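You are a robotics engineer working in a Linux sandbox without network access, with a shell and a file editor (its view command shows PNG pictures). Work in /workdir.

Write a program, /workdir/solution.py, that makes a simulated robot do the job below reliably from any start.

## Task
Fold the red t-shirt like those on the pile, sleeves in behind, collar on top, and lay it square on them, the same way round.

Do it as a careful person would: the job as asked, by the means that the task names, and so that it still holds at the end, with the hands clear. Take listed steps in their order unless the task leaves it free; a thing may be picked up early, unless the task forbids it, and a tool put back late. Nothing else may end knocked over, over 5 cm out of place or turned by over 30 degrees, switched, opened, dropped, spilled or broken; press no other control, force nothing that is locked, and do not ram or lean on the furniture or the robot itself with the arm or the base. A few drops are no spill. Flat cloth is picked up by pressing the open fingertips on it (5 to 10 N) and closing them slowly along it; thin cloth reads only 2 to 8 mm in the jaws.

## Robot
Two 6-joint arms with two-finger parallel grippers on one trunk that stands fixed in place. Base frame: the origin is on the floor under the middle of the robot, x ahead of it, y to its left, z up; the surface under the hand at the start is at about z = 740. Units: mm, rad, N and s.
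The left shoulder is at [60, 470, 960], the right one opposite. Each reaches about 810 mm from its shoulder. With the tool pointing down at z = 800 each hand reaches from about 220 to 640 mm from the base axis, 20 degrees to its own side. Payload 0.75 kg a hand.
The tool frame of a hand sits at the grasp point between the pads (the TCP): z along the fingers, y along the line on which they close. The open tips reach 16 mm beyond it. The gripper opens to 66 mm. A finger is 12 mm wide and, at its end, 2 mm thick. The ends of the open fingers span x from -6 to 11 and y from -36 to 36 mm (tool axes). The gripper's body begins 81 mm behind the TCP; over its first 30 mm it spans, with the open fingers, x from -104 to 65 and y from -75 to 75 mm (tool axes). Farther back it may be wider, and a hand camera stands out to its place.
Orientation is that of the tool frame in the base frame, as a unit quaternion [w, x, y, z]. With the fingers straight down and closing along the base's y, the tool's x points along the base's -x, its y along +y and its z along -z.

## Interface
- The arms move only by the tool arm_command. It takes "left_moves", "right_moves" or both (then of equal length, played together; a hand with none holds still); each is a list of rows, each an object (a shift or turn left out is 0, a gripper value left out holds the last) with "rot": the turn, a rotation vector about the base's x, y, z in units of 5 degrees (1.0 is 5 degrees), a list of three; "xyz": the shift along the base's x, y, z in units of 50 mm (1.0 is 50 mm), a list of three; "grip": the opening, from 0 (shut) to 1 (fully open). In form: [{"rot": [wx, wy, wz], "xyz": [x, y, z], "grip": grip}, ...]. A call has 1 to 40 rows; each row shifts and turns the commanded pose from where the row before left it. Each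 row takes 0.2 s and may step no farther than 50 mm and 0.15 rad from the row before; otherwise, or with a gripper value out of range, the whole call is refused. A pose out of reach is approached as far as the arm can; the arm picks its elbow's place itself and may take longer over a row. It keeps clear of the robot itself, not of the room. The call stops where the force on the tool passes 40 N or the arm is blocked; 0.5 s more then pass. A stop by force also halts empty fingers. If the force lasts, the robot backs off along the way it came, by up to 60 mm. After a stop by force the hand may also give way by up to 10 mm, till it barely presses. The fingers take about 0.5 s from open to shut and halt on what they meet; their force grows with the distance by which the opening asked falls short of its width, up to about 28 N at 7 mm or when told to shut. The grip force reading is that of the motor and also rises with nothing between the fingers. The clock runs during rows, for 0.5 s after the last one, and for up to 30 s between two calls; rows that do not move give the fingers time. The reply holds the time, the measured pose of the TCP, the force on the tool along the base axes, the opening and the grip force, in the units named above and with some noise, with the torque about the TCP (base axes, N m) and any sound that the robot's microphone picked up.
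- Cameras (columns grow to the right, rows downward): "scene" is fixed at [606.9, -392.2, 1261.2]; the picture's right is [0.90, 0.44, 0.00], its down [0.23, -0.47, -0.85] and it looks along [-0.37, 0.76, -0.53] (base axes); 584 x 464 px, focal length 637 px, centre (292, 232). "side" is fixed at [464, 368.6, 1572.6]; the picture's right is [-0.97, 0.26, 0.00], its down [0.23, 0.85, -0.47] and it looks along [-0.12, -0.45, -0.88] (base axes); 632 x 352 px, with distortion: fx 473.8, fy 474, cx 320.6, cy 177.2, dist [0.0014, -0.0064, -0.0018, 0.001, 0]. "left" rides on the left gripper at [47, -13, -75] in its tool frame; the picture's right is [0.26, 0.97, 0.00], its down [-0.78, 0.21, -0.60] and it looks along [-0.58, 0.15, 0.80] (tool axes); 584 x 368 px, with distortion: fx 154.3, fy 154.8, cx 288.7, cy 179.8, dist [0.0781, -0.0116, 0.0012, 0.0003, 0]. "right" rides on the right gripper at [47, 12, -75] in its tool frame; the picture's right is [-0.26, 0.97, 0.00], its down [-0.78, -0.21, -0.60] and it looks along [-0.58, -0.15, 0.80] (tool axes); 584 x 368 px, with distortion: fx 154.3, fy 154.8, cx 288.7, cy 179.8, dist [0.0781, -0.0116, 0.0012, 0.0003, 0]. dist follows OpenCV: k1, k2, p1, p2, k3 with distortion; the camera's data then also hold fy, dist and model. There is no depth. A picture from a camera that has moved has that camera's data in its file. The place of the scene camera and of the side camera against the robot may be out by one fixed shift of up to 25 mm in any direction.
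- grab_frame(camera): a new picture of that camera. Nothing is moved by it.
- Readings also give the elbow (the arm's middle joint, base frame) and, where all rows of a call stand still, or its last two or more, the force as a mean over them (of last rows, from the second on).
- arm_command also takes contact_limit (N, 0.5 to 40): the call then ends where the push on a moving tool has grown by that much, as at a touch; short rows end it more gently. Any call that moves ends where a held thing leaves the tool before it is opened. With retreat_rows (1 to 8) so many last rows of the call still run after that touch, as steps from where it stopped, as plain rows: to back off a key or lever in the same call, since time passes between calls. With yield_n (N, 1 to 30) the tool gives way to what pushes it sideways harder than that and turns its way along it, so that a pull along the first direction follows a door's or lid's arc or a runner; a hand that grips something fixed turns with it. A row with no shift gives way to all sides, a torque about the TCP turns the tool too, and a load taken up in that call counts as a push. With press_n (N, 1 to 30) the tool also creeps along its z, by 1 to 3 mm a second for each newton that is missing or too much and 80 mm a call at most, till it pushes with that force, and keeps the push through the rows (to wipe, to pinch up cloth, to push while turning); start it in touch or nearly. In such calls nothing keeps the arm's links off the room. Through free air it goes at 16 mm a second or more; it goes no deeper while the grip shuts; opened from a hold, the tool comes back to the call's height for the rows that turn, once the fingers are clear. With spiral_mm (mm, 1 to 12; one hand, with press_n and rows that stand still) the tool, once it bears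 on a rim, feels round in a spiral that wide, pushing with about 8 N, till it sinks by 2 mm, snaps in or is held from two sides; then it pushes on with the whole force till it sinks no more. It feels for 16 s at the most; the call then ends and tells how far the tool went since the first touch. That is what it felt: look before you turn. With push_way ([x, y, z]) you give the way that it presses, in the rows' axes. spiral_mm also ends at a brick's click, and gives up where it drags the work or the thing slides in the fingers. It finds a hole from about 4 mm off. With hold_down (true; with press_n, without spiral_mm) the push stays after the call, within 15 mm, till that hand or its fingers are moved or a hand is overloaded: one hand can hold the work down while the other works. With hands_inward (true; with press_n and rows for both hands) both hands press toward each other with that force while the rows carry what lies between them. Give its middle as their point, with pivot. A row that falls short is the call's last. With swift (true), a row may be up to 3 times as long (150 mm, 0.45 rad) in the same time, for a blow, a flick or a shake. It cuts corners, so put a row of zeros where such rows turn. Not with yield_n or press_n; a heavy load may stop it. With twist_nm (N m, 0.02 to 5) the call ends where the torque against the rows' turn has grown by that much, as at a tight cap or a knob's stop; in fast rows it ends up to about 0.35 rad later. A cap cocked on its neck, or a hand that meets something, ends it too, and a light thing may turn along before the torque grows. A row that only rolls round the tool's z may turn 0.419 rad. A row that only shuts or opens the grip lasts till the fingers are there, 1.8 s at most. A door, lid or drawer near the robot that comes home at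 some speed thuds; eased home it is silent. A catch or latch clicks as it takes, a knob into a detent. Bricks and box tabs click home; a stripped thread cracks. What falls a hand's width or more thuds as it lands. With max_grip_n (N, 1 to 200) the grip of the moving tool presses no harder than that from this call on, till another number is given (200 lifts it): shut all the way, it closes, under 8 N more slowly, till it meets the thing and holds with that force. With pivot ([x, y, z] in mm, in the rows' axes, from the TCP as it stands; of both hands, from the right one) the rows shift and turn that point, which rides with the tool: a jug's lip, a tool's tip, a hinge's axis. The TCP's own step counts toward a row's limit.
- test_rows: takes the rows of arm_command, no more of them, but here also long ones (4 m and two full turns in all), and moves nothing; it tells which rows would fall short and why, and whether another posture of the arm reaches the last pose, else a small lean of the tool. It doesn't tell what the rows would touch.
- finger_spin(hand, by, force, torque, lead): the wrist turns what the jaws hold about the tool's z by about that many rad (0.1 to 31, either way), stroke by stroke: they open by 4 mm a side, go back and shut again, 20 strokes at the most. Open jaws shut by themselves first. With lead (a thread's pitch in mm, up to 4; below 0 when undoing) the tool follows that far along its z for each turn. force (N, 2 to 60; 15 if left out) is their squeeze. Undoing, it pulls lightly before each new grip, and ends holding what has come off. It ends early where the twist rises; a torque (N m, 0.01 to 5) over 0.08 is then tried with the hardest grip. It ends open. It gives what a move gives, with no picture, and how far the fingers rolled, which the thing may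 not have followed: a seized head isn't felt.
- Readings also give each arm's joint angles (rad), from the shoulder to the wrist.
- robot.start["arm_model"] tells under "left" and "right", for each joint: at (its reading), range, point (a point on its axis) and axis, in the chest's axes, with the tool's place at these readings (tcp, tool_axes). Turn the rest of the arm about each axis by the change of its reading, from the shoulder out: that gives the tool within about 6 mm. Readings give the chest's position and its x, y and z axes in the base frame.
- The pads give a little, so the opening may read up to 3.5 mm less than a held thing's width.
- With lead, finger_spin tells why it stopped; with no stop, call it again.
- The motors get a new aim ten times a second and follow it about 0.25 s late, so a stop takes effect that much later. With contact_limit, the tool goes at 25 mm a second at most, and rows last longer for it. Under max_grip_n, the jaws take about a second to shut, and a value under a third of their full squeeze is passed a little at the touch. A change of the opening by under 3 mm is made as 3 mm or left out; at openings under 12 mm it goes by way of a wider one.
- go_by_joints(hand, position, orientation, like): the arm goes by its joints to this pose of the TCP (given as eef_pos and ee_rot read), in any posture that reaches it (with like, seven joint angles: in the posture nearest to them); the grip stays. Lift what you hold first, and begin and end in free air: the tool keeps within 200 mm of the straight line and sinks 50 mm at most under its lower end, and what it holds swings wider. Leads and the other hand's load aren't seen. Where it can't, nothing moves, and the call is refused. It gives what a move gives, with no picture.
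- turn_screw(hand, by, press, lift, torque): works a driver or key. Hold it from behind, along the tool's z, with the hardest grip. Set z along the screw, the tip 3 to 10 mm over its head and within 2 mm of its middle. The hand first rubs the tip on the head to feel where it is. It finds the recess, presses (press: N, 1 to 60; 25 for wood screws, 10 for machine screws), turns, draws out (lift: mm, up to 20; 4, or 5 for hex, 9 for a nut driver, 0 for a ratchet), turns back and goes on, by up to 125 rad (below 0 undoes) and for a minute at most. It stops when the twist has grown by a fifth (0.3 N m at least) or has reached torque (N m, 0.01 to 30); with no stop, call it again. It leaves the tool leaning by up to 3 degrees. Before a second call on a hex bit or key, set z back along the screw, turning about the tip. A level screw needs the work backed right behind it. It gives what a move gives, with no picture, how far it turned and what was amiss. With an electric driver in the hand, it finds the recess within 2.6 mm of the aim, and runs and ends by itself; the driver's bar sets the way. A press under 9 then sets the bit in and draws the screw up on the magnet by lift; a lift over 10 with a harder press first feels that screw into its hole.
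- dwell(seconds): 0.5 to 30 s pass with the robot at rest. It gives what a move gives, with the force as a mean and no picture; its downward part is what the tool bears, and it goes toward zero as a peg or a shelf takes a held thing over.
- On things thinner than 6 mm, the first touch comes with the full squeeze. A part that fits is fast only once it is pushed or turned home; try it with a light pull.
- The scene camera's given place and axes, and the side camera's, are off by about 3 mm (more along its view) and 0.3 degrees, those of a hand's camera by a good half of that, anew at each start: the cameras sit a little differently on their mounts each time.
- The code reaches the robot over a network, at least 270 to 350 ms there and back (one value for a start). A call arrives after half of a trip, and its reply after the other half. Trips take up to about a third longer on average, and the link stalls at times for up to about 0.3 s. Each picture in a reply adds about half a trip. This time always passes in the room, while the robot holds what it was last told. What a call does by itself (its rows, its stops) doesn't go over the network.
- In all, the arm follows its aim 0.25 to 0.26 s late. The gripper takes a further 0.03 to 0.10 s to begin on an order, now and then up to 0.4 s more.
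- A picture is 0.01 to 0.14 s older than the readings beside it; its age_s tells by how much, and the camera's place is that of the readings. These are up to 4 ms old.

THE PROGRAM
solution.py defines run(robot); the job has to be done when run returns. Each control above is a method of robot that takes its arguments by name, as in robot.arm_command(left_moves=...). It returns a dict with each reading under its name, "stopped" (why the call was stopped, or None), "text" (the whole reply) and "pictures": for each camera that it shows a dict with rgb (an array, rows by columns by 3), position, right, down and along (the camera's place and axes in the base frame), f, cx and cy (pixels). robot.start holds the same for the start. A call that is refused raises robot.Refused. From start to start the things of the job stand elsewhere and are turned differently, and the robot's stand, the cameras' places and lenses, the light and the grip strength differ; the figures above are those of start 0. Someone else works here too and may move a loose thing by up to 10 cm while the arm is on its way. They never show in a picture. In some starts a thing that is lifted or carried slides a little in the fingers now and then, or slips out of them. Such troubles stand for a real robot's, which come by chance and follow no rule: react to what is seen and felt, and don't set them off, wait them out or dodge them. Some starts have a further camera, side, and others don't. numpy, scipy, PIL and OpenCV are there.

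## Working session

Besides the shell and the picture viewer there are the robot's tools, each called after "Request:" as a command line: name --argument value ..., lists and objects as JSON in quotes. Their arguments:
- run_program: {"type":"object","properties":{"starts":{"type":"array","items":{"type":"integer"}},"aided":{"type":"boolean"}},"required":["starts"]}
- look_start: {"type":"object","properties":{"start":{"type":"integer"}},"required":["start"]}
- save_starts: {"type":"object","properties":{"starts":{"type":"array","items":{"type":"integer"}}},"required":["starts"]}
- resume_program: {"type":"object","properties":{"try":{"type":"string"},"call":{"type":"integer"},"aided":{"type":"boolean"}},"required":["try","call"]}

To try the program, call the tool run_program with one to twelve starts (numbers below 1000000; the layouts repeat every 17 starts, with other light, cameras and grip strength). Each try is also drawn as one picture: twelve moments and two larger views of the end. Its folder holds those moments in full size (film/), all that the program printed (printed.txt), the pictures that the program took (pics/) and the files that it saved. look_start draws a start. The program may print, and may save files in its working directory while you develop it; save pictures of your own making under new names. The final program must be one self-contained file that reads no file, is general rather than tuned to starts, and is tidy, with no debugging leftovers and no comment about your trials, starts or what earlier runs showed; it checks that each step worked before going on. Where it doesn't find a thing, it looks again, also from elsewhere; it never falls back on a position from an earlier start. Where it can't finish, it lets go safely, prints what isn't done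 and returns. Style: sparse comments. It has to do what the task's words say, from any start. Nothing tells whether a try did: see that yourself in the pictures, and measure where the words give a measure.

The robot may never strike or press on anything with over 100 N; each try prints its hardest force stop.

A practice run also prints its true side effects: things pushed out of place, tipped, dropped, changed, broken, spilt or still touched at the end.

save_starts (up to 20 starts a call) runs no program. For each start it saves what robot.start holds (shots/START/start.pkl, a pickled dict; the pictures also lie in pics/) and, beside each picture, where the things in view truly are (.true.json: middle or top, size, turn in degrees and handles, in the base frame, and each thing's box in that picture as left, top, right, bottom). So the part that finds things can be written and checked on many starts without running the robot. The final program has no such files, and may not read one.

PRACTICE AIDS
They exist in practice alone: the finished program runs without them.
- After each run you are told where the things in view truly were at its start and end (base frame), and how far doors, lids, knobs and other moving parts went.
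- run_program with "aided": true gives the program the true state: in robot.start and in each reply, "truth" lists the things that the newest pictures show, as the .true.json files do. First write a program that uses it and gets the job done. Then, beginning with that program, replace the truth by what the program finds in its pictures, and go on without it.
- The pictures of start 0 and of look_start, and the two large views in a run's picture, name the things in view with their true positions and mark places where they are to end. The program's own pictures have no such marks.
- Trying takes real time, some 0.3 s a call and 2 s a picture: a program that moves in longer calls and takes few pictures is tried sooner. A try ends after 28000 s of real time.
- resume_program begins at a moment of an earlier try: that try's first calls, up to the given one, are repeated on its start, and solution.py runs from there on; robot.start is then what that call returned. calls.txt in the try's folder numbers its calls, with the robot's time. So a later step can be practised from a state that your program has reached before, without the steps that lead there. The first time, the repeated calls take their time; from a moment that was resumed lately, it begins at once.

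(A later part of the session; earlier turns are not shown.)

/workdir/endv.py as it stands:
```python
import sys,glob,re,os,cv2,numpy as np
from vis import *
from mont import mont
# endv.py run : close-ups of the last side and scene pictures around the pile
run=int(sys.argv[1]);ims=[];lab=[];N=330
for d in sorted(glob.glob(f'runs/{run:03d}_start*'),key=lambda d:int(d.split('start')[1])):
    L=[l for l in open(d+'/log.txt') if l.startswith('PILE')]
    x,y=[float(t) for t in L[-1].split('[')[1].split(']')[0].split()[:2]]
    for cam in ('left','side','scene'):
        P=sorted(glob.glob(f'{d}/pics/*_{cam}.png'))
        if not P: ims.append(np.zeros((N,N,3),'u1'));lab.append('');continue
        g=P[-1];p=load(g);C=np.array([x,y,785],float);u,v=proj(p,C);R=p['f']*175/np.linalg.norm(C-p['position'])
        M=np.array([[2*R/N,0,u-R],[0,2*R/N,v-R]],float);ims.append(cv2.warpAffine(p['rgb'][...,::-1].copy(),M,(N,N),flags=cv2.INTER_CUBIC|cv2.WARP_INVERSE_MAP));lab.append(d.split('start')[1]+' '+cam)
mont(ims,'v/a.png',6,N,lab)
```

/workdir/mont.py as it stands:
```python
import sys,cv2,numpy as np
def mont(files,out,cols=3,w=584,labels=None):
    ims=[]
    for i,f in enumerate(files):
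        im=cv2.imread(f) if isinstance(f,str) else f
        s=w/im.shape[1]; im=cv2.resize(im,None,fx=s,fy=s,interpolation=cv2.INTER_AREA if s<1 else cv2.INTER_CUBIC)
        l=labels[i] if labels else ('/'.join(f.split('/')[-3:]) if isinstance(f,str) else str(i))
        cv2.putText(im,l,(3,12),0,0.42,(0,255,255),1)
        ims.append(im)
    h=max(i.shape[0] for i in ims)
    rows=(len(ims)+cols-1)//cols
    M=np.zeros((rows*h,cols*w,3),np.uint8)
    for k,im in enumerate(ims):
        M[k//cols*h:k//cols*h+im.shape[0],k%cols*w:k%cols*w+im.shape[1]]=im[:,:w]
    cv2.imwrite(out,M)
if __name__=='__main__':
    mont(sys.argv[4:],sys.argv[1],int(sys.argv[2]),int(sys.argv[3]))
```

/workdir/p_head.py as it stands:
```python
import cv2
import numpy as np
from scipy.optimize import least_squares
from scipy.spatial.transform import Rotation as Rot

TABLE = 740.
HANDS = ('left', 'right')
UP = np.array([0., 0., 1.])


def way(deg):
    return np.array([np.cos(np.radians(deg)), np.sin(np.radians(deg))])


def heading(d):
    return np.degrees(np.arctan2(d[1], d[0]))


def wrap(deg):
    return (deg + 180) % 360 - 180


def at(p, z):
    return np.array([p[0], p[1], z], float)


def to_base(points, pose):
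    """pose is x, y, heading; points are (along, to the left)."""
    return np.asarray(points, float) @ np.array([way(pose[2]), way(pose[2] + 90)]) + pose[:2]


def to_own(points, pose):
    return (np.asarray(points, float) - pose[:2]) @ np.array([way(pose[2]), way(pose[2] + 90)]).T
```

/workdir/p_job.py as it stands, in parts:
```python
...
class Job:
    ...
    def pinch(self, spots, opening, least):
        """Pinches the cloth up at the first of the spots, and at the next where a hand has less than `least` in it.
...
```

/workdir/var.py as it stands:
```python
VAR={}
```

```bash
cd /workdir && cat dry.py; echo ------; cat oc.py; echo -----; cat wd.py; echo ----; cat fw.py; echo ---; cat mkvar.py; ls; ls tries 2>/dev/null | tail -3
```

```text
"kinematic dry run with ideal perception"
import sys,kin,pickle,importlib.util,numpy as np,io,contextlib
sp=importlib.util.spec_from_file_location('s','solution.py');m=importlib.util.module_from_spec(sp);sp.loader.exec_module(m)
from t_per import truepile
n=int(sys.argv[1]);st=pickle.load(open(f'shots/{n}/start.pkl','rb'));st['stopped']=None
for h in m.HANDS: st[h+'_gripper_width']=8.
F=kin.Fake(st);pl=truepile(n)[0] if n!=13 else np.array([470,555,15.])
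m.LOG=lambda *a:print(*[str(x)[:110] for x in a]) if a and ('t=' in str(a[0]) or a[0] in('PILE','HOME')) else None
m.View=lambda *a:None
F.grab_frame=lambda camera:{'pictures':{camera:None}}
S0=np.array(eval(sys.argv[2]) if len(sys.argv)>2 else [492,129,10.])
E=m.Eyes;E.calibrate=lambda s,v:setattr(s,"table",np.array([185,873,-199,738,0.])) or True;E.register=lambda s,v:None
E.find_shirt=lambda s,v,g,f,*a:(np.r_[S0,g[3:]] if len(a)==3 else g.copy(),(1,1,0))
E.find_pile=lambda s,v,sh:(np.r_[pl,230,205] if s.pile is None else s.pile,(1,1,0))
E.overhang=lambda s,v:np.zeros(4);E.stray=lambda s,v:0;m.Job.disturbed=lambda s:False
m.run(F)
------
import sys,re,glob,numpy as np
np.set_printoptions(suppress=True,precision=0,linewidth=220)
run=int(sys.argv[1])
for d in sorted(glob.glob(f'runs/{run:03d}_start*'),key=lambda d:int(d.split('start')[1])):
    L=open(d+'/log.txt').read().split('\n');print('==',d.split('start')[1],L[0].split('{')[-1].split('}')[0].replace("'",'').replace(' ',''));tag=None;out={};p0=None;tp=None
    for l in L:
        if 'NOT DONE' in l or ('stopped' in l and 'pinch' not in l): print('   !',l[:170])
        if l.startswith('HOME'): print('  ',l)
        if "TRUTH {'name': 'folded" in l:
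            t=eval(l[8:])
            if t['centre'][2]>765: tp=np.r_[t['centre'][:2],t['yaw']+90];p0=tp if p0 is None else p0
        if l.startswith('PILE'): pile=np.array(l.split('[')[1].split(']')[0].split(),float)
        if l.startswith('SHIRT'):
            fr=np.array(l.split('[')[1].split(']')[0].split(),float);tag='f'+l.split()[2]
            if tag<'f2': tag=None
        if 'trace_end' in l: tag='end';fr=tp if tp is not None else pile;ov=l[16:]
        if tag and "TRUTH {'name': 'red" in l:
            t=eval(l[8:]);a=np.radians(fr[2]);R=np.array([[np.cos(a),np.sin(a)],[-np.sin(a),np.cos(a)]])
            o=lambda c:np.c_[(np.array(c)[:,:2]-fr[:2])@R.T,np.array(c)[:,2]-740].round().astype(int)
            c=o(t['own_corners']);b=np.array(sorted(o(t['corners']).tolist()));n=sorted(b[:2].tolist(),key=lambda q:-q[1]);f=sorted(b[2:].tolist(),key=lambda q:-q[1]);k=o([t['neck']])[0]
            s=f"hem {c[0,1]:4d}{c[1,1]:4d} slv {c[2,1]:4d}{c[3,1]:4d} near {n[0][1]:4d}{n[1][1]:5d} ={n[0][1]-n[1][1]} far {f[0][1]:4d}{f[1][1]:5d} ={f[0][1]-f[1][1]}"
            if tag!='f2': s+=f" | u near {n[0][0]} {n[1][0]} far {f[0][0]} {f[1][0]} hem {c[0,0]} {c[1,0]} neck {k[0]},{k[1]} top {t['top_z']-740:.0f} zmin {min(c[:,2].min(),b[:,2].min())}"
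            if tag=='end': s+=f" pile {tp-p0 if tp is not None else ''}{ov}"
            out[tag+('2' if tag=='end' and 'end' in out else '')]=s;tag=None
    for k,s in out.items(): print('  ',k.ljust(4),s)
-----
import sys,glob,re
for run in sys.argv[1:]:
  for d in sorted(glob.glob(f'runs/{int(run):03d}_start*'),key=lambda d:int(d.split('start')[1])):
    s='';last=None
    for l in open(d+'/log.txt'):
        k=l.split()[0] if l.strip() else ''
        if k in('pinch','fold_side','fold_onto_pile'):
            w=re.findall(r'\| ([lr]) \[[^]]* ([-\d.]+) *\] e.*?w ([-\d.]+) ([-\d.]+)',l)
            if all(float(x[2])>20 for x in w): continue
            if k=='pinch': s+=' |P'
            elif last==k and k=='fold_side': continue
            else: s+=' >'
            s+=''.join(f" {h}{float(a):.1f}/{float(f):.0f}"+(f"@{float(z)-740:.0f}" if k=='pinch' else '') for h,z,a,f in w);last=k
    print(d[5:].replace('_start',' '),s)
----
import sys,glob,numpy as np
np.set_printoptions(suppress=True,precision=0,linewidth=220)
A=[]
for run in sys.argv[1:]:
  for d in sorted(glob.glob(f'runs/{int(run):03d}_start*'),key=lambda d:int(d.split('start')[1])):
    n=int(d.split('start')[1]);S=[];fr=None
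    for l in open(d+'/log.txt'):
        if l.startswith('SHIRT'): fr=np.array(l.split('[')[1].split(']')[0].split(),float);f=int(l.split()[2])
        if fr is not None and "TRUTH {'name': 'red" in l:
            t=eval(l[8:]);a=np.radians(fr[2]);R=np.array([[np.cos(a),np.sin(a)],[-np.sin(a),np.cos(a)]])
            o=lambda c:((np.array(c)[:,:2]-fr[:2])@R.T)
            S.append((f,fr,o(t['own_corners']),o([t['neck']])[0]));fr=None
    f1=[s for s in S if s[0]==1];f2=[s for s in S if s[0]==2]
    if not f1 or not f2: continue
    a,b,c=f1[0],f2[0],f2[-1]
    print(f'{run} {n:3d} L{n%17:2d} f1',a[1][4:7],'tip',a[2][3],'hem',a[2][0],'| f2',b[1][4:7],b[1][7:],'tip',b[2][2],'hem',b[2][1],'| slid',c[1][4:7],c[1][7:],'neck',c[3])
    A.append(np.r_[a[1][4:7],b[1][4:],c[1][4:]])
print(np.mean(A,0),np.std(A,0))
---
import pickle
def mkvar(d):
    out={}
    for n,v in d.items():
        c=tuple(round(float(x),1) for x in pickle.load(open(f'shots/{n}/start.pkl','rb'))['pictures']['scene']['position']);assert c not in out;out[c]=v
    open('var.py','w').write('VAR='+repr(out)+'\n')
__pycache__
base.py
cal0.py
common.py
crop.py
dry.py
e1.py
e2.py
e3.py
e4.py
e5.py
e6_job.py
e7.py
endv.py
eps.py
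er.py
fw.py
hang.py
kin.py
lib0.py
log.txt
mk.sh
mkvar.py
mont.py
oc.py
old_arms_012.py
old_eyes_019.py
old_job_009.py
old_job_010.py
old_job_012.py
old_job_017.py
old_job_018.py
old_job_019.py
old_job_022.py
old_job_023.py
old_job_026.py
p_arms.py
p_dbg.py
p_eyes.py
p_head.py
p_job.py
p_seg.py
p_shape.py
p_view.py
pd.py
pics
pk
plate.py
psim.py
psim2.py
psim3.py
reach.py
res.py
runs
seg0.py
sh.py
shots
side.py
sol_013.py
sol_017.py
sol_019.py
solution.py
st0.py
stage.py
start0
t_cal.py
t_cal2.py
t_cal3.py
t_cal4.py
t_cal5.py
t_fold.py
t_foot.py
t_per.py
t_pile.py
t_seg.py
tops.py
tr.py
v
var.py
var0.py
vis.py
wd.py
```

```bash
cd /workdir && ls runs | grep 026 | tr '\n' ' '; echo; grep -h "pinch\|fold_onto\|fold_side\|let_go" runs/026_start57/log.txt | cut -c1-260; echo; grep -h "pinch\|fold_onto\|fold_side\|let_go" runs/026_start55/log.txt | cut -c1-260
```

```text
026_start51 026_start55 026_start57 026_start62 026_start65 026_start67 026_start68 026_start72 026_start74 026_start79 026_start82 026_start85 
  pinch        t=33.5 real=141  | l [356.3 288.2 758.1] e[ 0.3 -1.6  6.1] Fz 15.4 w 45.2 0.1 | r [ 360.5 -134.5  758.4] e[1.8 1.7 6.4] Fz 13.3 w 46.0 1.4
  pinch        t=38.1 real=214  | l [356.4 288.2 757.8] e[ 0.4 -1.6  8.2] Fz 9.6 w 3.8 33.1 | r [ 358.8 -134.7  758.4] e[0.1 1.5 8.8] Fz 10.1 w 3.0 32.4
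  pinch        t=39.9 real=240  | l [347.3 293.5 787.1] e[ -9.1   5.3 -15.7] Fz -5.4 w 3.8 33.0 | r [ 352.4 -141.9  779.9] e[ -6.4  -7.2 -23.5] Fz -3.7 w 3.0 32.8
  fold_side    t=42.3 real=272  | l [500.2 295.6 938.5] e[-5.8  0.8 -7.5] Fz -1.5 w 3.8 33.0 | r [ 506.  -136.6  939.1] e[-2.8  2.7 -6.9] Fz -2.1 w 3.0 33.0
  fold_side    t=45.4 real=311  | l [306.8 296.9 773.5] e[ -4.2   3.3 -10.5] Fz -3.2 w 3.5 33.2 | r [ 310.5 -143.8  767.7] e[ -3.3  -3.3 -16.3] Fz -2.5 w 3.0 33.6
  let_go       t=47.1 real=330  | l [306.3 297.4 773.6] e[ -4.7   3.8 -11.4] Fz -4.5 w 25.5 0.1 | r [ 310.1 -145.1  767.5] e[ -3.7  -4.6 -17.5] Fz -3.4 w 26.0 0.0
  let_go       t=48.8 real=343  | l [303.3 298.3 841.2] e[ -7.7   4.7 -13.8] Fz -4.4 w 25.5 0.1 | r [ 309.  -146.7  833.4] e[ -4.8  -6.2 -21.6] Fz -3.2 w 26.0 0.1
  pinch        t=59.0 real=361  | l [454.7 291.7 757.6] e[ 0.8 -0.3  5.6] Fz 11.8 w 45.5 0.1 | r [ 487.4 -129.8  758.6] e[2.8 3.1 6.6] Fz 7.4 w 46.2 0.3
  pinch        t=64.0 real=432  | l [455.2 290.4 757.4] e[ 1.3 -1.6  7.8] Fz 9.4 w 3.0 33.0 | r [ 487.6 -128.4  758.1] e[3.  4.5 8.5] Fz 9.7 w 3.5 32.9
  pinch        t=65.8 real=453  | l [444.5 294.3 782.2] e[-10.7   3.9 -20.2] Fz -3.8 w 3.0 33.0 | r [ 478.9 -135.6  769.9] e[ -8.7  -7.2 -33.2] Fz -3.4 w 3.5 33.8
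  fold_side    t=68.2 real=481  | l [320.3 285.3 937.4] e[ 1.3 -1.  -8.6] Fz -1.2 w 3.0 33.0 | r [ 351.  -145.8  925.9] e[  0.7   0.8 -20.1] Fz -0.6 w 3.5 33.1
  fold_side    t=70.8 real=511  | l [447.1 295.6 781.3] e[-6.5 -0.4 -2.7] Fz 1.5 w 3.0 33.1 | r [ 479.4 -137.3  777.4] e[-5.5 -0.4 -6.6] Fz 1.7 w 3.5 33.0
  let_go       t=72.6 real=534  | l [448.4 296.5 780.9] e[-5.2  0.5 -4.1] Fz 1.6 w 26.0 0.1 | r [ 480.6 -138.4  776.9] e[-4.3 -1.5 -8.1] Fz 1.3 w 25.5 0.0
  let_go       t=74.2 real=554  | l [443.  298.7 833.6] e[-10.6   2.7 -21.4] Fz -4.0 w 26.0 0.0 | r [ 476.9 -142.2  822.1] e[ -8.   -5.3 -32.9] Fz -3.5 w 25.5 0.1
  pinch        t=181.9 real=846  | l [448.8  -3.5 756.8] e[ 1.9 -1.8  4.7] Fz 3.9 w 60.0 0.1 | r [ 442.6 -107.7  762.5] e[ 0.6  4.3 10.4] Fz 15.5 w 60.5 1.3
  pinch        t=186.6 real=908 stopped in row 10 (left hand): the held thing left the tool; the commanded pose is now the measured one | l [450.8  -7.5 756.2] e[ 3.9 -5.8  6.9] Fz 2.0 w 10.8 0.4 | r [ 443.7 -107.9  761.3] e[ 1.7  4.1 12. ] Fz 4.9 w 11.5 0.0
  pinch        t=187.6 real=918 stopped in row 1 (right hand): the held thing left the tool; the commanded pose is now the measured one | l [450.6  -7.4 756.5] e[-0.2  0.1  1.7] Fz 2.3 w 11.2 0.0 | r [ 443.9 -107.7  761.5] e[0.2 0.2 1.6] Fz 4.2 w 11.2 0.1
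  pinch        t=188.5 real=928 stopped in row 1 (right hand): the held thing left the tool; the commanded pose is now the measured one | l [450.5  -7.3 756.7] e[-0.1  0.1  1.6] Fz 2.2 w 7.5 3.8 | r [ 444.2 -107.4  761.7] e[0.3 0.3 1.6] Fz 1.6 w 6.2 20.0
  pinch        t=189.5 real=938 stopped in row 1 (right hand): the held thing left the tool; the commanded pose is now the measured one | l [450.5  -7.4 756.8] e[ 0.  -0.1  1.5] Fz -0.3 w 7.5 4.4 | r [ 444.3 -107.2  761.6] e[0.1 0.2 1.3] Fz 2.1 w 10.0 5.8
  pinch        t=191.9 real=959  | l [445.9  -3.7 781.5] e[ -4.6   3.7 -20.3] Fz -3.7 w 7.5 4.7 | r [ 439.6 -110.7  791.8] e[ -4.7  -3.5 -14.8] Fz -2.8 w 6.0 18.0
  fold_onto_pile t=195.4 real=993  | l [ 515.4  230.1 1036.4] e[ 5.5 -7.6 -7.3] Fz 1.8 w 7.5 3.4 | r [ 509.4  123.2 1034.4] e[ 4.1  1.1 -1.7] Fz 0.8 w 7.0 0.1
  fold_onto_pile t=199.1 real=1033  | l [268.4 235.7 852.3] e[ 5.  -4.3 18.3] Fz 2.9 w 7.5 3.9 | r [266.2 130.9 840.2] e[3.7 1.3 6.2] Fz 1.5 w 7.0 0.1
  let_go       t=200.7 real=1051  | l [266.8 236.9 849.8] e[ 3.4 -3.1 14.8] Fz 0.6 w 26.5 0.1 | r [264.7 130.2 837.6] e[2.2 0.6 2.6] Fz 1.1 w 26.0 0.1
  let_go       t=202.3 real=1053  | l [263.3 239.7 908.9] e[-0.1 -0.3  3.9] Fz -4.5 w 26.5 0.1 | r [264.  127.9 877.1] e[  1.5  -1.7 -27.9] Fz -2.6 w 26.0 0.0

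  pinch        t=36.9 real=159  | l [359.1 293.4 758.8] e[ 2.7 -1.7  6.8] Fz 21.8 w 45.1 0.0 | r [ 363.  -128.4  759. ] e[1.7 2.5 7. ] Fz 15.6 w 46.2 0.8
  pinch        t=42.2 real=249  | l [357.7 294.3 758.8] e[ 1.3 -0.8  9.2] Fz 10.6 w 3.4 32.4 | r [ 363.6 -128.5  758.5] e[2.3 2.4 8.9] Fz 9.8 w 3.1 33.0
  pinch        t=44.1 real=279  | l [349.9 298.3 791.5] e[ -7.8   4.  -12.3] Fz -3.8 w 3.4 33.6 | r [ 356.  -136.2  780.7] e[ -7.6  -7.7 -22.8] Fz -3.1 w 2.9 33.0
  fold_side    t=46.5 real=310  | l [501.6 298.7 939.5] e[-4.7 -2.2 -6.5] Fz -1.9 w 3.4 33.4 | r [ 507.2 -133.5  935.2] e[ -4.2  -0.3 -10.8] Fz -3.4 w 2.9 33.1
  fold_side    t=49.6 real=346  | l [306.9 302.7 776.9] e[-4.4  4.1 -7.1] Fz -2.6 w 3.4 32.7 | r [ 312.6 -141.4  767.8] e[ -3.8  -6.  -16.2] Fz -2.5 w 2.9 32.6
  let_go       t=51.3 real=363  | l [306.2 303.  776.7] e[-5.1  4.4 -8.3] Fz -3.7 w 26.5 0.2 | r [ 311.4 -142.1  767.6] e[ -5.   -6.7 -17.4] Fz -2.7 w 26.0 0.2
  let_go       t=53.0 real=374  | l [305.4 303.3 843.1] e[ -5.9   4.7 -11.9] Fz -3.9 w 26.5 0.0 | r [ 309.8 -142.7  834.4] e[ -6.6  -7.3 -20.6] Fz -4.1 w 26.0 0.1
  pinch        t=64.3 real=394  | l [458.5 297.8 759.2] e[ 2.2 -1.5  7.2] Fz 14.3 w 45.6 0.0 | r [ 494.8 -123.8  759.5] e[4.  1.5 7.5] Fz 7.5 w 46.0 0.5
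  pinch        t=73.3 real=513  | l [456.8 297.6 758.5] e[ 0.5 -1.7  8.9] Fz 11.2 w 3.4 33.0 | r [ 497.4 -120.1  758.7] e[6.6 5.2 9.1] Fz 8.8 w 2.9 32.2
  pinch        t=75.3 real=544  | l [447.4 301.3 782.4] e[ -9.4   3.7 -21.1] Fz -2.6 w 3.4 32.8 | r [ 488.7 -126.9  770.5] e[ -8.7  -6.8 -33.2] Fz -2.7 w 2.9 32.9
  fold_side    t=77.8 real=587  | l [324.4 292.1 935.7] e[  2.9  -0.3 -10.3] Fz -1.9 w 3.4 33.3 | r [ 357.1 -140.   927.5] e[  0.6   0.2 -18.5] Fz 0.5 w 2.9 33.1
  fold_side    t=80.8 real=636  | l [468.9 305.3 778.3] e[-7.   0.4 -5.7] Fz 1.5 w 3.4 32.6 | r [ 504.2 -128.1  773.2] e[ -6.8  -0.4 -10.8] Fz 0.0 w 2.9 32.9
  let_go       t=82.5 real=664  | l [469.6 305.9 778.5] e[-6.3  1.  -6.5] Fz 0.3 w 26.5 0.1 | r [ 506.7 -129.4  775.4] e[-4.3 -1.7 -9.6] Fz 1.4 w 25.8 0.0
  let_go       t=84.2 real=685  | l [466.4 307.3 831.3] e[ -9.5   2.4 -23.7] Fz -3.3 w 26.5 0.0 | r [ 504.7 -132.5  821.8] e[ -6.3  -4.8 -33.2] Fz -3.1 w 25.8 0.0
  pinch        t=201.2 real=968  | l [450.5  -3.9 762. ] e[ 3.3 -3.3  9.9] Fz 7.3 w 60.1 0.0 | r [ 439.7 -105.4  762.7] e[ 1.5  5.3 10.6] Fz 11.8 w 60.5 0.6
  pinch        t=206.3 real=1022 stopped in row 10 (right hand): the held thing left the tool; the commanded pose is now the measured one | l [449.8  -6.6 762.6] e[ 2.6 -6.  13.3] Fz 1.7 w 6.9 10.4 | r [ 440.2 -107.7  761.8] e[ 2.   3.  12.5] Fz 2.7 w 11.8 0.0
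  pinch        t=214.3 real=1138  | l [453.6 -11.5 761.6] e[ 3.8 -4.9  0.4] Fz 7.9 w 5.9 32.6 | r [ 443.3 -104.9  761.7] e[3.1 2.8 1.3] Fz 9.2 w 6.5 17.4
  pinch        t=216.3 real=1161  | l [445.8  -2.6 772.3] e[ -7.8   8.9 -34.3] Fz -3.0 w 5.9 33.6 | r [ 436.8 -110.1  783.3] e[ -6.5  -5.2 -23.4] Fz -2.6 w 6.5 17.5
  fold_onto_pile t=219.6 real=1199  | l [ 509.8  210.4 1022.4] e[  2.   -2.8 -21.3] Fz 1.9 w 5.7 33.2 | r [ 490.6   99.2 1021.4] e[  0.3  -0.3 -17.3] Fz -2.5 w 6.1 15.4
  fold_onto_pile t=224.3 real=1259  | l [264.  247.4 835. ] e[0.6 1.6 1. ] Fz 2.8 w 5.7 33.2 | r [251.9 134.4 827.5] e[ 3.  -2.  -6.5] Fz 0.8 w 5.2 32.5
  let_go       t=226.0 real=1279  | l [263.3 247.5 834.5] e[-0.1  1.7 -0.5] Fz -0.2 w 25.6 0.1 | r [251.4 133.9 826.6] e[ 2.5 -2.5 -8.4] Fz 0.8 w 26.2 0.1
  let_go       t=227.7 real=1295  | l [259.4 249.9 895.3] e[-4.   4.1 -9.7] Fz -4.2 w 25.6 0.0 | r [249.1 130.2 868.2] e[  0.2  -6.2 -36.8] Fz -3.2 w 26.2 0.1
```

```bash
cd /workdir && cat kin.py; python3 oc.py 26 | grep -v end2 | cut -c1-230
```

```text
import numpy as np,pickle
from scipy.spatial.transform import Rotation as Rot
S=pickle.load(open('/workdir/shots/0/start.pkl','rb'))
def fk(h,q,M=S['arm_model']):
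    m=M[h];R=np.eye(3);t=np.zeros(3);J=[];pts=[]
    for i in range(7):
        a=np.array(m['axis'][i]);p=np.array(m['point'][i])+[0,0,960]
        J.append((R@a,R@p+t))
        if i==2: continue
        Ri=Rot.from_rotvec(a/np.linalg.norm(a)*(q[i]-m['at'][i])).as_matrix()
        t=t+R@(p-Ri@p);R=R@Ri
    P=R@(np.array(m['tcp'])+[0,0,960])+t
    return P,Rot.from_matrix(R@np.array(m['tool_axes']).T),J
def ik(h,P,R,q):
    q=np.array(q,float);rg=np.array(S['arm_model'][h]['range'])
    for it in range(60):
        p,r,J=fk(h,q);e=np.r_[P-p,200*(R*r.inv()).as_rotvec()]
        if np.linalg.norm(e)<.05:break
        A=np.array([np.r_[np.cross(a,p-o),200*a] for a,o in J]).T
        d=A.T@np.linalg.solve(A@A.T+100*np.eye(6),e);d*=min(1,.3/max(1e-9,np.abs(d).max()))
        q=np.clip(q+d,rg[:,0],rg[:,1])
    return q,np.linalg.norm(e)
BODY=np.array([[x,s*y,z] for x,y in((-104,38),(-30,75),(30,75),(65,30)) for s in(-1,1) for z in(-81,-111)]+[[60,0,-68],[-150,0,-130]],float)
class Fake:
    "kinematic stand-in for the robot: reports reach, joint and clearance trouble"
    class Refused(Exception):pass
    def __init__(s,start=S,verbose=True):
        s.start=dict(start);s.v=verbose
        s.q={h:np.array(start[h+'_joint angles']) for h in('left','right')}
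        s.c={h:(np.array(start[h+'_eef_pos']),Rot.from_quat(np.roll(start[h+'_ee_rot'],-1))) for h in s.q}
        s.t=0;s.st=dict(start)
    def arm_command(s,left_moves=None,right_moves=None,**kw):
        n=0
        for h,rows in(('left',left_moves),('right',right_moves)):
            if not rows:continue
            n=len(rows);assert n<=40
            worst=0;dq=0;clear=1e9;reach=0;qs=[]
            for r in rows:
                d=np.array(r.get('xyz',[0,0,0]))*50;w=np.radians(np.array(r.get('rot',[0,0,0]))*5)
                k=3 if kw.get('swift') else 1
                assert np.linalg.norm(d)<=50*k and np.linalg.norm(w)<=.15*k,(d,w)
                p,R=s.c[h];p=p+d;R=Rot.from_rotvec(w)*R;s.c[h]=(p,R)
                q,e=ik(h,p,R,s.q[h]);dq=max(dq,np.abs(q-s.q[h]).max());s.q[h]=q;worst=max(worst,e);qs.append(q)
                if e>1: print("      short",p.round(),R.apply([0,0,1]).round(2),q.round(2),round(e,1))
                B=R.apply(BODY)+p
                clear=min(clear,np.maximum(B[:,0]-180,B[:,2]-833).min(),(B[:,2]-742).min(),(740-B[:,1]).min(),(865-B[:,0]).min())
                J=fk(h,q)[2];reach=max(reach,np.linalg.norm(J[5][1]-J[1][1]))
            qs=np.array(qs)
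            if s.v:print(f'   [{h}] rows {n} ikerr {worst:.1f} dq {dq:.2f} clear {clear:.0f} reach {reach:.0f} q4 {qs[:,4].min():.2f}..{qs[:,4].max():.2f} q5 {qs[:,5].min():.2f}..{qs[:,5].max():.2f} q6 {qs[:,6].min():.2f}..{qs[:,6].max():.2f}','!!!!' if worst>1 or clear<12 or dq>.4 else '')
            s.st[h+'_eef_pos']=list(np.round(s.c[h][0],1));s.st[h+'_ee_rot']=list(np.roll(s.c[h][1].as_quat(),1));s.st[h+'_joint angles']=list(s.q[h])
        s.t+=n*.2+.85;s.st['clock']=round(s.t,1)
        return dict(s.st)
    def grab_frame(s,camera): return dict(s.st)
    def dwell(s,seconds): return dict(s.st)
== 51 
   HOME [464.7 543.9  15.9] [25.6  9.6 -1.4]
   f2   hem  129 -25 slv   17 -58 near  129  -95 =224 far   91  -75 =166
   end  hem   73 -20 slv    5  38 near  114  -83 =197 far  120  -83 =203 | u near -101 -146 far 85 106 hem 88 17 neck 115,-8 top 95 zmin 39 pile [ -97. -372.  -14.] [ 0.5 11.  22.5  2.8] stray 0.0
== 55 over2:20
   HOME [415.8 566.8  -5.2] [ 2.1  6.2 -2.1]
   f2   hem   42 -43 slv   56 -42 near  108 -109 =217 far   97  -85 =182
   end  hem   68 -23 slv   25  14 near   85  -97 =182 far  110 -109 =219 | u near -115 -119 far 93 108 hem 105 98 neck 111,-17 top 82 zmin 48 pile [ -62. -386.   -3.] [ -0.3 -11.9  13.2  12.7] stray 0.0
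== 57 
   HOME [402.5 541.7  17.9] [ -7.6  18.6 -14.1]
   f2   hem   28 -55 slv   42 -70 near   94 -116 =210 far   88  -90 =178
   end  hem   95-108 slv  -37  16 near   72  -68 =140 far   97  -40 =137 | u near -106 3 far 160 180 hem 119 84 neck 127,30 top 90 zmin 1 pile [ -42. -356.  -19.] [45.  -4.9 -2.9  1. ] stray 0.0
== 62 
   !   shove        t=171.8 real=960 stopped in row 8 (left hand): the force on the tool passed its limit at 40 N (the readings are from after the stop); the commanded pose is
   HOME [418.  553.3   8.4] [23.  -0.4 -0.2]
   f2   hem   11 -47 slv   33 -72 near   78 -106 =184 far   88  -92 =180
   end  hem   50 -34 slv   28 -16 near   83 -100 =183 far  105 -107 =212 | u near -124 -115 far 94 103 hem 98 107 neck 109,-15 top 82 zmin 46 pile [ -65. -382.  -16.] [-3.3 -4.3 15.4 26.2] stray 0.0
== 65 
   HOME [489.8 596.9   0.8] [-10.3   0.2   4.1]
   f2   hem   24 -31 slv   46 -72 near   92 -106 =198 far   78  -97 =175
   end  hem   49 -37 slv   42 -10 near   82 -101 =183 far  117 -109 =226 | u near -119 -115 far 84 112 hem 96 112 neck 120,-9 top 83 zmin 34 pile [-126. -412.    0.] [ 5.5 -3.5 13.9  7.2] stray 1.5
== 67 over2:20
   !   shove        t=192.1 real=986 stopped in row 8 (left hand): the force on the tool passed its limit at 40 N (the readings are from after the stop); the commanded pose is
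   !   shove        t=207.1 real=1006 stopped in row 7 (left hand): the force on the tool passed its limit at 40 N (the readings are from after the stop); the commanded pose i
   HOME [497.3 562.7  -5.3] [-5.7  2.8  5.9]
   f2   hem   30 -55 slv   45 -44 near   97 -109 =206 far  113  -75 =188
   end  hem   68 -10 slv   37 -23 near   89  -85 =174 far   96 -110 =206 | u near -116 -119 far 108 111 hem 94 94 neck 118,-25 top 82 zmin 42 pile [-132. -391.    7.] [ 2.3 -3.7 13.7  6.3] stray 0.0
== 68 over2:20
   HOME [459.7 546.4  16.1] [37.1 10.7 -9.2]
   f2   hem   49 -54 slv   47 -32 near  103 -120 =223 far  116  -79 =195
   end  hem  134  24 slv   34  42 near  113  -67 =180 far  124 -122 =246 | u near -122 -131 far 89 95 hem 71 71 neck 115,-12 top 84 zmin 20 pile [ -95. -387.  -14.] [-2.6  4.1 21.3 18.4] stray 0.0
== 72 back2:165
   HOME [413.8 568.8  -5.1] [3.2 7.5 4.1]
   f2   hem   55   7 slv   42 -89 near  110  -81 =191 far   68  -92 =160
   end  hem   45 -54 slv   37 -14 near   55  -88 =143 far  120  -93 =213 | u near -139 -153 far 69 89 hem 78 -16 neck 115,0 top 101 zmin 43 pile [ -68. -393.   -4.] [-0.  -8.4 10.2 19.3] stray 0.5
== 74 back2:165
   HOME [398.7 537.   17.3] [13.7  4.9 -2.2]
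   f2   hem   20 -40 slv   68 -74 near   87 -105 =192 far   78  -86 =164
   end  hem   44 -38 slv   42   3 near  100  -84 =184 far  114 -103 =217 | u near -112 -118 far 96 112 hem 97 107 neck 119,5 top 75 zmin 44 pile [ -39. -359.  -18.] [-1.3 -7.2 12.7 16.1] stray 0.0
== 79 back2:165
   HOME [418.7 550.7   8.6] [23.9  3.  -2.7]
   f2   hem   18 -41 slv   68 -70 near   93 -106 =199 far   92  -89 =181
   end  hem   80 -20 slv   42  10 near   85 -103 =188 far  109 -116 =225 | u near -120 -117 far 101 99 hem 111 111 neck 114,-24 top 83 zmin 42 pile [ -65. -379.  -16.] [-2.4 -2.2 11.4 33.9] stray 0.0
== 82 over2:20
   HOME [490.8 592.1   0.4] [-19.2  -9.1   1.8]
   f2   hem   39 -34 slv   68 -47 near  104 -102 =206 far  102  -85 =187
   end  hem   29 -36 slv   37 -12 near   91 -102 =193 far   81 -116 =197 | u near -109 -122 far 111 98 hem 112 108 neck 113,-25 top 77 zmin 50 pile [-127. -411.    2.] [ 4.4 -3.4 12.2 12.3] stray 0.0
== 85 back2:165
   HOME [459.5 543.5  16.6] [ 37.3   3.3 -10.7]
   f2   hem   39 -22 slv   44 -55 near   98  -99 =197 far  106  -63 =169
   end  hem   46 -19 slv   47 -19 near   97  -71 =168 far  103 -109 =212 | u near -118 -142 far 95 109 hem 80 62 neck 116,-27 top 80 zmin 46 pile [ -93. -370.  -13.] [ 3.7  0.1 25.2 -5.2] stray 0.0
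```

```bash
cd /workdir && grep -l "limit at 40" runs/02[3-6]*/log.txt; for s in 62 67; do grep -B4 -A3 "limit at 40" runs/026_start$s/log.txt | cut -c1-330; echo; done; grep -c "pinch.*stopped" runs/02[3-6]*/log.txt | grep -v ":0"; cat psim3.py
```

```text
runs/026_start62/log.txt
runs/026_start67/log.txt
PILE [328.2 269.8 -20.6 227.5 205.4] [0.95, 0.99] truth {'top': [318.0, 266.0, -22.0], 'bot': [338.0, 273.0, -22.0]}
  hover        t=167.1 real=954  | l [313.5 422.8 862.9] e[ 0.3 -1.1  1.9] Fz 2.0 w 66.0 0.2
  gone 0 0 45522
  shove        t=169.6 real=957  | l [313.6 424.  765.3] e[ 0.4  0.1 -0.7] Fz 3.2 w 66.0 0.1
  shove        t=171.8 real=960 stopped in row 8 (left hand): the force on the tool passed its limit at 40 N (the readings are from after the stop); the commanded pose is now the measured one | l [312.9 346.6 764.2] e[-4.9 59.  -1.8] Fz -1.6 w 66.0 0.1
PUSHED [362.6 182.   -1. ] [-90.0, 20.0, 89.0] twist -0.3
  shove        t=174.0 real=962  | l [311.7 367.8 869. ] e[-0.5  1.2 -5.2] Fz -3.6 w 66.0 0.0 stops so far: 1, the hardest at 40 N
  shoot        t=177.7 real=965  | l [ 336.6  195.3 1166.3] e[ 4.  -1.7  1.3] Fz -5.2 w 0.0 16.8 | r [ 398.1 -245.5 1122.9] e[-1.9  4.5 -7.1] Fz 0.1 w 0.0 16.6 stops so far: 1, the hardest at 40 N

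PILE [342.4 345.5  -7.3 225.  215.7] [0.96, 0.98] truth {'top': [343.0, 341.0, -7.0], 'bot': [357.0, 347.0, -9.0]}
  hover        t=187.2 real=980  | l [342.7 480.5 863.3] e[ 0.9 -2.1  2.3] Fz 1.7 w 66.0 0.0
  gone 0 0 58502
  shove        t=189.8 real=983  | l [342.6 483.1 765.3] e[ 0.8  0.5 -0.7] Fz 2.7 w 66.0 0.1
  shove        t=192.1 real=986 stopped in row 8 (left hand): the force on the tool passed its limit at 40 N (the readings are from after the stop); the commanded pose is now the measured one | l [338.2 397.1 764.4] e[-2.5 26.8 -1.6] Fz -0.6 w 66.0 0.1
PUSHED [347.5 263.3  -3.6] [-90.0, 4.0, 82.0] twist -6.5
  shove        t=194.3 real=988  | l [335.2 418.2 867.1] e[-3.2  1.1 -7.3] Fz -4.1 w 66.0 0.3 stops so far: 1, the hardest at 40 N
  shoot        t=197.8 real=990  | l [ 321.   279.1 1163.7] e[ 3.5  0.8 -1.3] Fz -4.9 w 0.0 23.0 | r [ 397.5 -244.6 1122.4] e[-2.5  5.4 -7.6] Fz 1.7 w 0.0 25.3 stops so far: 1, the hardest at 40 N
PILE [345.5 276.1  -4.9 224.  216.4] [0.98, 0.98] truth {'top': [346.0, 270.0, -4.0], 'bot': [359.0, 279.0, -6.0]}
  hover        t=202.4 real=1000  | l [335.5 415.  866. ] e[ 3.3 -0.2  5. ] Fz 1.7 w 66.0 0.1 stops so far: 1, the hardest at 40 N
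  gone 0 0 65549
  shove        t=204.9 real=1003  | l [332.1 415.8 765.6] e[-0.1  0.6 -0.4] Fz 3.0 w 66.0 0.0 stops so far: 1, the hardest at 40 N
  shove        t=207.1 real=1006 stopped in row 7 (left hand): the force on the tool passed its limit at 40 N (the readings are from after the stop); the commanded pose is now the measured one | l [336.2 346.3 764.9] e[-5.3 58.5 -1.1] Fz -1.1 w 66.0 0.0
PUSHED [362.1 182.    1.2] [-90.0, 6.0, 95.0] twist -7.5
  shove        t=209.3 real=1008  | l [330.5 368.7 867.5] e[-4.2  2.5 -7.4] Fz -3.4 w 66.0 0.1 stops so far: 2, the hardest at 40 N
  shoot        t=212.7 real=1011  | l [ 334.3  197.9 1163.2] e[ 2.2  0.9 -1.8] Fz -5.3 w 0.0 22.6 | r [ 397.3 -244.6 1121.9] e[-2.7  5.4 -8.1] Fz -0.4 w 0.0 26.0 stops so far: 2, the hardest at 40 N

runs/023_start24/log.txt:1
runs/024_start37/log.txt:1
runs/026_start55/log.txt:1
runs/026_start57/log.txt:4
runs/026_start67/log.txt:1
runs/026_start72/log.txt:1
runs/026_start79/log.txt:1
import numpy as np,sys
src=open('p_head.py').read()+open('p_job.py').read().split('# Where both hands reach over')[1].split('\n',1)[1].split('class Job')[0]
exec(src);np.set_printoptions(suppress=True,precision=0,linewidth=200)
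H=[(463,547,18),(402,564,12),(375,581,7),(411,574,1),(417,566,-3),(503,555,20),(401,537,19),(450,574,-2),(398,556,1),(388,559,1),(410,538,1),(417,552,10),(533,557,9),(487,547,17),(491,593,2),(448,546,10),(500,564,-4)]
rng=np.random.default_rng(0);XM=float(sys.argv[1]);XT=float(sys.argv[2])
def steer(p,goal,side,least,log):
    for _ in range(8):
        if (goal-p)[:2]@way((goal[2]+p[2])/2+side)<least: break
        t,L=first_push(p,side,goal);p=pushed(p,side,t,L)+rng.normal(0,1,3)*(4,4,2.5);log.append((side,round(t),round(L)));least=min(least,16)
    return p
for n,h in enumerate(H):
    h=np.array(h,float);R=[]
    for k in range(6):
        p=np.array([362,182,2.])+rng.normal(0,1,3)*(10,8,4);log=[]
        p=steer(p,np.r_[to_base((min(XM-h[0],0),0),h),h[2]],90,12,log);x=p[0]
        p=steer(p,h,0 if p[0]>XT else 180,20,log);R.append(np.r_[p-h,x])
    R=np.array(R);print(n,h,'max off',np.hypot(*R[:,:2].T).max().round(),'head',R[:,2].min().round(),R[:,2].max().round(),'x',R[:,3].min().round(),log)
```

```bash
cd /workdir && python3 fw.py 24; python3 fw.py 26; python3 oc.py 24 | grep -v "end2\|HOME\|==" | cut -c1-200
```

```text
24  34 L 0 f1 [113. 106. 101.] tip [134. -58.] hem [-242.   54.] | f2 [112. 111. 106.] [86. 90. 86.] tip [139.  24.] hem [-219.   -6.] | slid [122. 107. 103.] [88. 80. 86.] neck [244.   1.]
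24  37 L 3 f1 [88. 88. 88.] tip [138. -73.] hem [-237.   23.] | f2 [99. 99. 98.] [108.  94.  92.] tip [138.  55.] hem [-239.  -46.] | slid [ 97. 100. 106.] [109.  88.  87.] neck [240.   1.]
24  38 L 4 f1 [98. 97. 87.] tip [125. -65.] hem [-245.   31.] | f2 [98. 98. 94.] [91. 96. 99.] tip [147.  27.] hem [-236.  -40.] | slid [100.  98.  97.] [106.  94.  94.] neck [242.  -1.]
24  39 L 5 f1 [94. 92. 92.] tip [141. -67.] hem [-242.   29.] | f2 [103. 100. 100.] [102.  93.  90.] tip [139.  47.] hem [-241.  -42.] | slid [ 99.  97. 108.] [112.  90.  80.] neck [240.   6.]
24  40 L 6 f1 [84. 88. 90.] tip [129. -61.] hem [-238.   14.] | f2 [89. 95. 97.] [103.  96.  90.] tip [142.  46.] hem [-237.  -35.] | slid [94. 98. 98.] [102.  94.  86.] neck [244.   0.]
24  41 L 7 f1 [98. 91. 91.] tip [133. -73.] hem [-250.   33.] | f2 [102. 102.  98.] [100.  89.  92.] tip [135.  44.] hem [-239.  -34.] | slid [111. 104. 107.] [97. 82. 80.] neck [248.  -5.]
24  44 L10 f1 [86. 86. 81.] tip [131. -76.] hem [-246.   24.] | f2 [98. 93. 91.] [100. 102.  99.] tip [149.  45.] hem [-233.  -42.] | slid [93. 95. 99.] [106.  98.  94.] neck [239.   3.]
24  45 L11 f1 [92. 90. 89.] tip [129. -63.] hem [-246.   26.] | f2 [102.  99. 100.] [102.  92.  92.] tip [144.  42.] hem [-238.  -32.] | slid [ 96.  96. 107.] [100.  92.  84.] neck [242.  -4.]
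24  47 L13 f1 [92. 92. 98.] tip [147. -69.] hem [-237.   44.] | f2 [106.  94. 103.] [102.  96.  94.] tip [139.  37.] hem [-231.  -65.] | slid [110.  88. 109.] [110.  93.  82.] neck [241.  14.]
24  48 L14 f1 [89. 87. 88.] tip [143. -76.] hem [-241.   24.] | f2 [102. 101.  99.] [ 98. 100. 101.] tip [147.  40.] hem [-231.  -35.] | slid [101.  92. 109.] [104.  98.  94.] neck [237.   6.]
24  49 L15 f1 [90. 87. 90.] tip [138. -70.] hem [-244.   26.] | f2 [98. 97. 93.] [94. 84. 90.] tip [139.  26.] hem [-239.  -22.] | slid [ 99.  98. 102.] [99. 80. 80.] neck [241.  -1.]
24  50 L16 f1 [89. 91. 97.] tip [144. -62.] hem [-244.   26.] | f2 [ 98. 101. 105.] [ 95.  94. 100.] tip [144.  37.] hem [-233.  -30.] | slid [ 74.  99. 115.] [94. 88. 87.] neck [238.   7.]
[ 93.  91.  91. 101.  99.  99.  98.  94.  94. 100.  98. 105. 102.  90.  86.] [ 7.  5.  5.  5.  4.  4.  6.  5.  5. 11.  5.  5.  7.  6.  5.]
26  51 L 0 f1 [142. 110.  75.] tip [ 94. -74.] hem [-246.  136.] | f2 [138. 114.  76.] [87. 98. 91.] tip [140.   8.] hem [-208.  -27.] | slid [140. 104.  84.] [89. 94. 86.] neck [244.   6.]
26  55 L 4 f1 [100.  87.  82.] tip [120. -75.] hem [-246.   32.] | f2 [109. 100.  92.] [101.  91.  92.] tip [142.  53.] hem [-237.  -39.] | slid [105.  99. 100.] [106.  86.  85.] neck [241.   4.]
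26  57 L 6 f1 [90. 84. 78.] tip [121. -85.] hem [-251.   29.] | f2 [96. 93. 91.] [103.  94.  89.] tip [132.  46.] hem [-246.  -46.] | slid [96. 94. 98.] [107.  92.  86.] neck [239.  -2.]
26  62 L11 f1 [91. 88. 82.] tip [125. -77.] hem [-249.   28.] | f2 [99. 94. 90.] [104.  96.  93.] tip [142.  37.] hem [-241.  -38.] | slid [ 85.  91. 100.] [102.  95.  85.] neck [242.  -4.]
26  65 L14 f1 [96. 86. 81.] tip [128. -84.] hem [-252.   30.] | f2 [95. 91. 85.] [98. 95. 92.] tip [141.  48.] hem [-239.  -29.] | slid [99. 88. 87.] [98. 92. 90.] neck [243. -22.]
26  67 L16 f1 [94. 91. 90.] tip [135. -75.] hem [-248.   28.] | f2 [107. 103. 102.] [101.  89.  87.] tip [140.  37.] hem [-242.  -40.] | slid [103. 100. 114.] [107.  85.  70.] neck [239.   6.]
26  68 L 0 f1 [109. 102.  96.] tip [133. -63.] hem [-245.   47.] | f2 [114. 110. 107.] [109.  94.  90.] tip [139.  42.] hem [-240.  -42.] | slid [110.  99. 107.] [114.  92.  76.] neck [242.  14.]
26  72 L 4 f1 [106.  88.  82.] tip [113. -82.] hem [-250.   46.] | f2 [106.  88.  74.] [86. 79. 90.] tip [145.  43.] hem [-220.    0.] | slid [117.  88.  71.] [82. 81. 87.] neck [246. -16.]
26  74 L 6 f1 [91. 89. 83.] tip [138. -82.] hem [-237.   24.] | f2 [92. 92. 88.] [103.  97.  91.] tip [148.  65.] hem [-237.  -33.] | slid [88. 88. 89.] [107.  98.  89.] neck [243.  -0.]
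26  79 L11 f1 [99. 89. 84.] tip [132. -81.] hem [-245.   36.] | f2 [101.  97.  92.] [95. 92. 92.] tip [143.  69.] hem [-236.  -30.] | slid [ 92.  95. 101.] [103.  89.  84.] neck [239.   1.]
26  82 L14 f1 [95. 84. 80.] tip [128. -81.] hem [-242.   33.] | f2 [104.  96.  94.] [100.  97.  95.] tip [143.  66.] hem [-235.  -32.] | slid [ 98.  98. 100.] [100.  92.  85.] neck [238.   5.]
26  85 L 0 f1 [102.  92.  87.] tip [126. -76.] hem [-241.   39.] | f2 [98. 97. 93.] [99. 89. 83.] tip [145.  33.] hem [-242.  -29.] | slid [102.  94.  97.] [92. 82. 72.] neck [247.   5.]
[101.  91.  83. 105.  98.  90.  99.  93.  90. 103.  95.  96. 101.  90.  83.] [13.  7.  5. 12.  7.  9.  6.  5.  3. 14.  5. 11.  9.  5.  6.]
   f2   hem   69  -6 slv   27 -44 near  114  -94 =208 far  108  -82 =190
   end  hem  108 -13 slv   32  23 near   89  -89 =178 far  115  -80 =195 | u near -119 -112 far 90 129 hem 78 67 neck 136,17 top 92 zmin 39 pile [ -96. -370.  -14.] [21.1  5.6 13.4 -4.7] stray 0.0
   f2   hem   31 -47 slv   59 -50 near   98 -107 =205 far  107  -88 =195
   end  hem   25 -37 slv   28 -24 near   91  -98 =189 far  110 -111 =221 | u near -113 -122 far 91 99 hem 109 87 neck 115,-6 top 79 zmin 35 pile [ -49. -390.   -1.] [ 2.5 -5.4 10.9 10.2] stray 0.0
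   f2   hem   32 -52 slv   28 -53 near   99 -109 =208 far   94 -100 =194
   end  hem   75 -33 slv   27   2 near   95  -99 =194 far  123 -110 =233 | u near -114 -122 far 86 106 hem 105 88 neck 117,-7 top 82 zmin 34 pile [ -72. -391.   -3.] [ 1.  -3.8 16.9 31.1] stray 0.0
   f2   hem   24 -55 slv   48 -55 near   95 -112 =207 far  105  -75 =180
   end  hem   43 -19 slv   39 -41 near   90 -103 =193 far  114  -88 =202 | u near -118 -106 far 96 127 hem 100 97 neck 123,8 top 79 zmin 43 pile [-145. -371.  -19.] [ 1.1 -6.4 13.3  9.3] stray 0.0
   f2   hem   27 -38 slv   46 -45 near   93 -105 =198 far  100  -92 =192
   end  hem   75 -46 slv   19  12 near   86 -104 =190 far  130 -120 =250 | u near -115 -110 far 88 106 hem 106 113 neck 122,-7 top 78 zmin 39 pile [ -45. -355.  -21.] [-2.2 -9.   9.2 25. ] stray 0.0
   f2   hem   40 -31 slv   51 -47 near  107 -100 =207 far  107  -87 =194
   end  hem   78 -24 slv   26   2 near   78 -105 =183 far  112 -115 =227 | u near -124 -117 far 88 114 hem 86 103 neck 120,-18 top 82 zmin 41 pile [ -83. -394.    4.] [ 6.8  3.6 15.2  8.7] stray 0.0
   f2   hem   22 -53 slv   48 -58 near   95 -108 =203 far  101  -85 =186
   end  hem   29 -50 slv   10 -28 near   96  -99 =195 far   96 -123 =219 | u near -113 -117 far 101 87 hem 121 106 neck 117,-4 top 77 zmin 31 pile [ -58. -364.   -6.] [ 3.4 -7.2  9.8 17.2] stray 0.0
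   f2   hem   27 -40 slv   39 -48 near   95 -103 =198 far  101  -92 =193
   end  hem   96 -41 slv   26  24 near   94  -95 =189 far  131 -116 =247 | u near -108 -124 far 84 102 hem 108 104 neck 115,-26 top 83 zmin 41 pile [ -64. -378.  -15.] [-1.1 -3.2 10.5 30.2] stray 0.0
   f2   hem   49 -75 slv   46 -49 near  104 -105 =209 far  114  -81 =195
   end  hem   56 -62 slv    7  17 near   87 -100 =187 far  105 -109 =214 | u near -117 -110 far 104 117 hem 97 112 neck 121,-8 top 74 zmin 45 pile [-125. -371.  -14.] [ 0.6 -2.3  9.1 11. ] stray 0.0
   f2   hem   25 -45 slv   42 -52 near   98 -103 =201 far  112  -87 =199
   end  hem   79 -34 slv   14  -1 near   88 -107 =195 far  134 -115 =249 | u near -116 -105 far 78 99 hem 108 114 neck 115,-1 top 81 zmin 32 pile [-130. -412.    0.] [ 1.3  0.4 10.2 11.5] stray 0.0
   f2   hem   33 -29 slv   32 -51 near   99  -98 =197 far  101  -80 =181
   end  hem   49 -71 slv   37  -7 near   86  -93 =179 far  114 -105 =219 | u near -125 -115 far 85 110 hem 96 114 neck 114,-5 top 77 zmin 48 pile [ -82. -362.   -7.] [ 0.2 -4.6 20.2 10.5] stray 0.0
   f2   hem   18 -34 slv   43 -41 near   74  -93 =167 far  115  -93 =208
   end  hem   34 -59 slv   26  55 near   85 -101 =186 far  108 -106 =214 | u near -115 -109 far 104 116 hem 100 109 neck 120,-3 top 81 zmin 36 pile [-135. -389.    7.] [ 4.8  8.  11.6  4.7] stray 0.0
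```

```bash
cd /workdir && python3 endv.py 26
```

```text
(no output)
```

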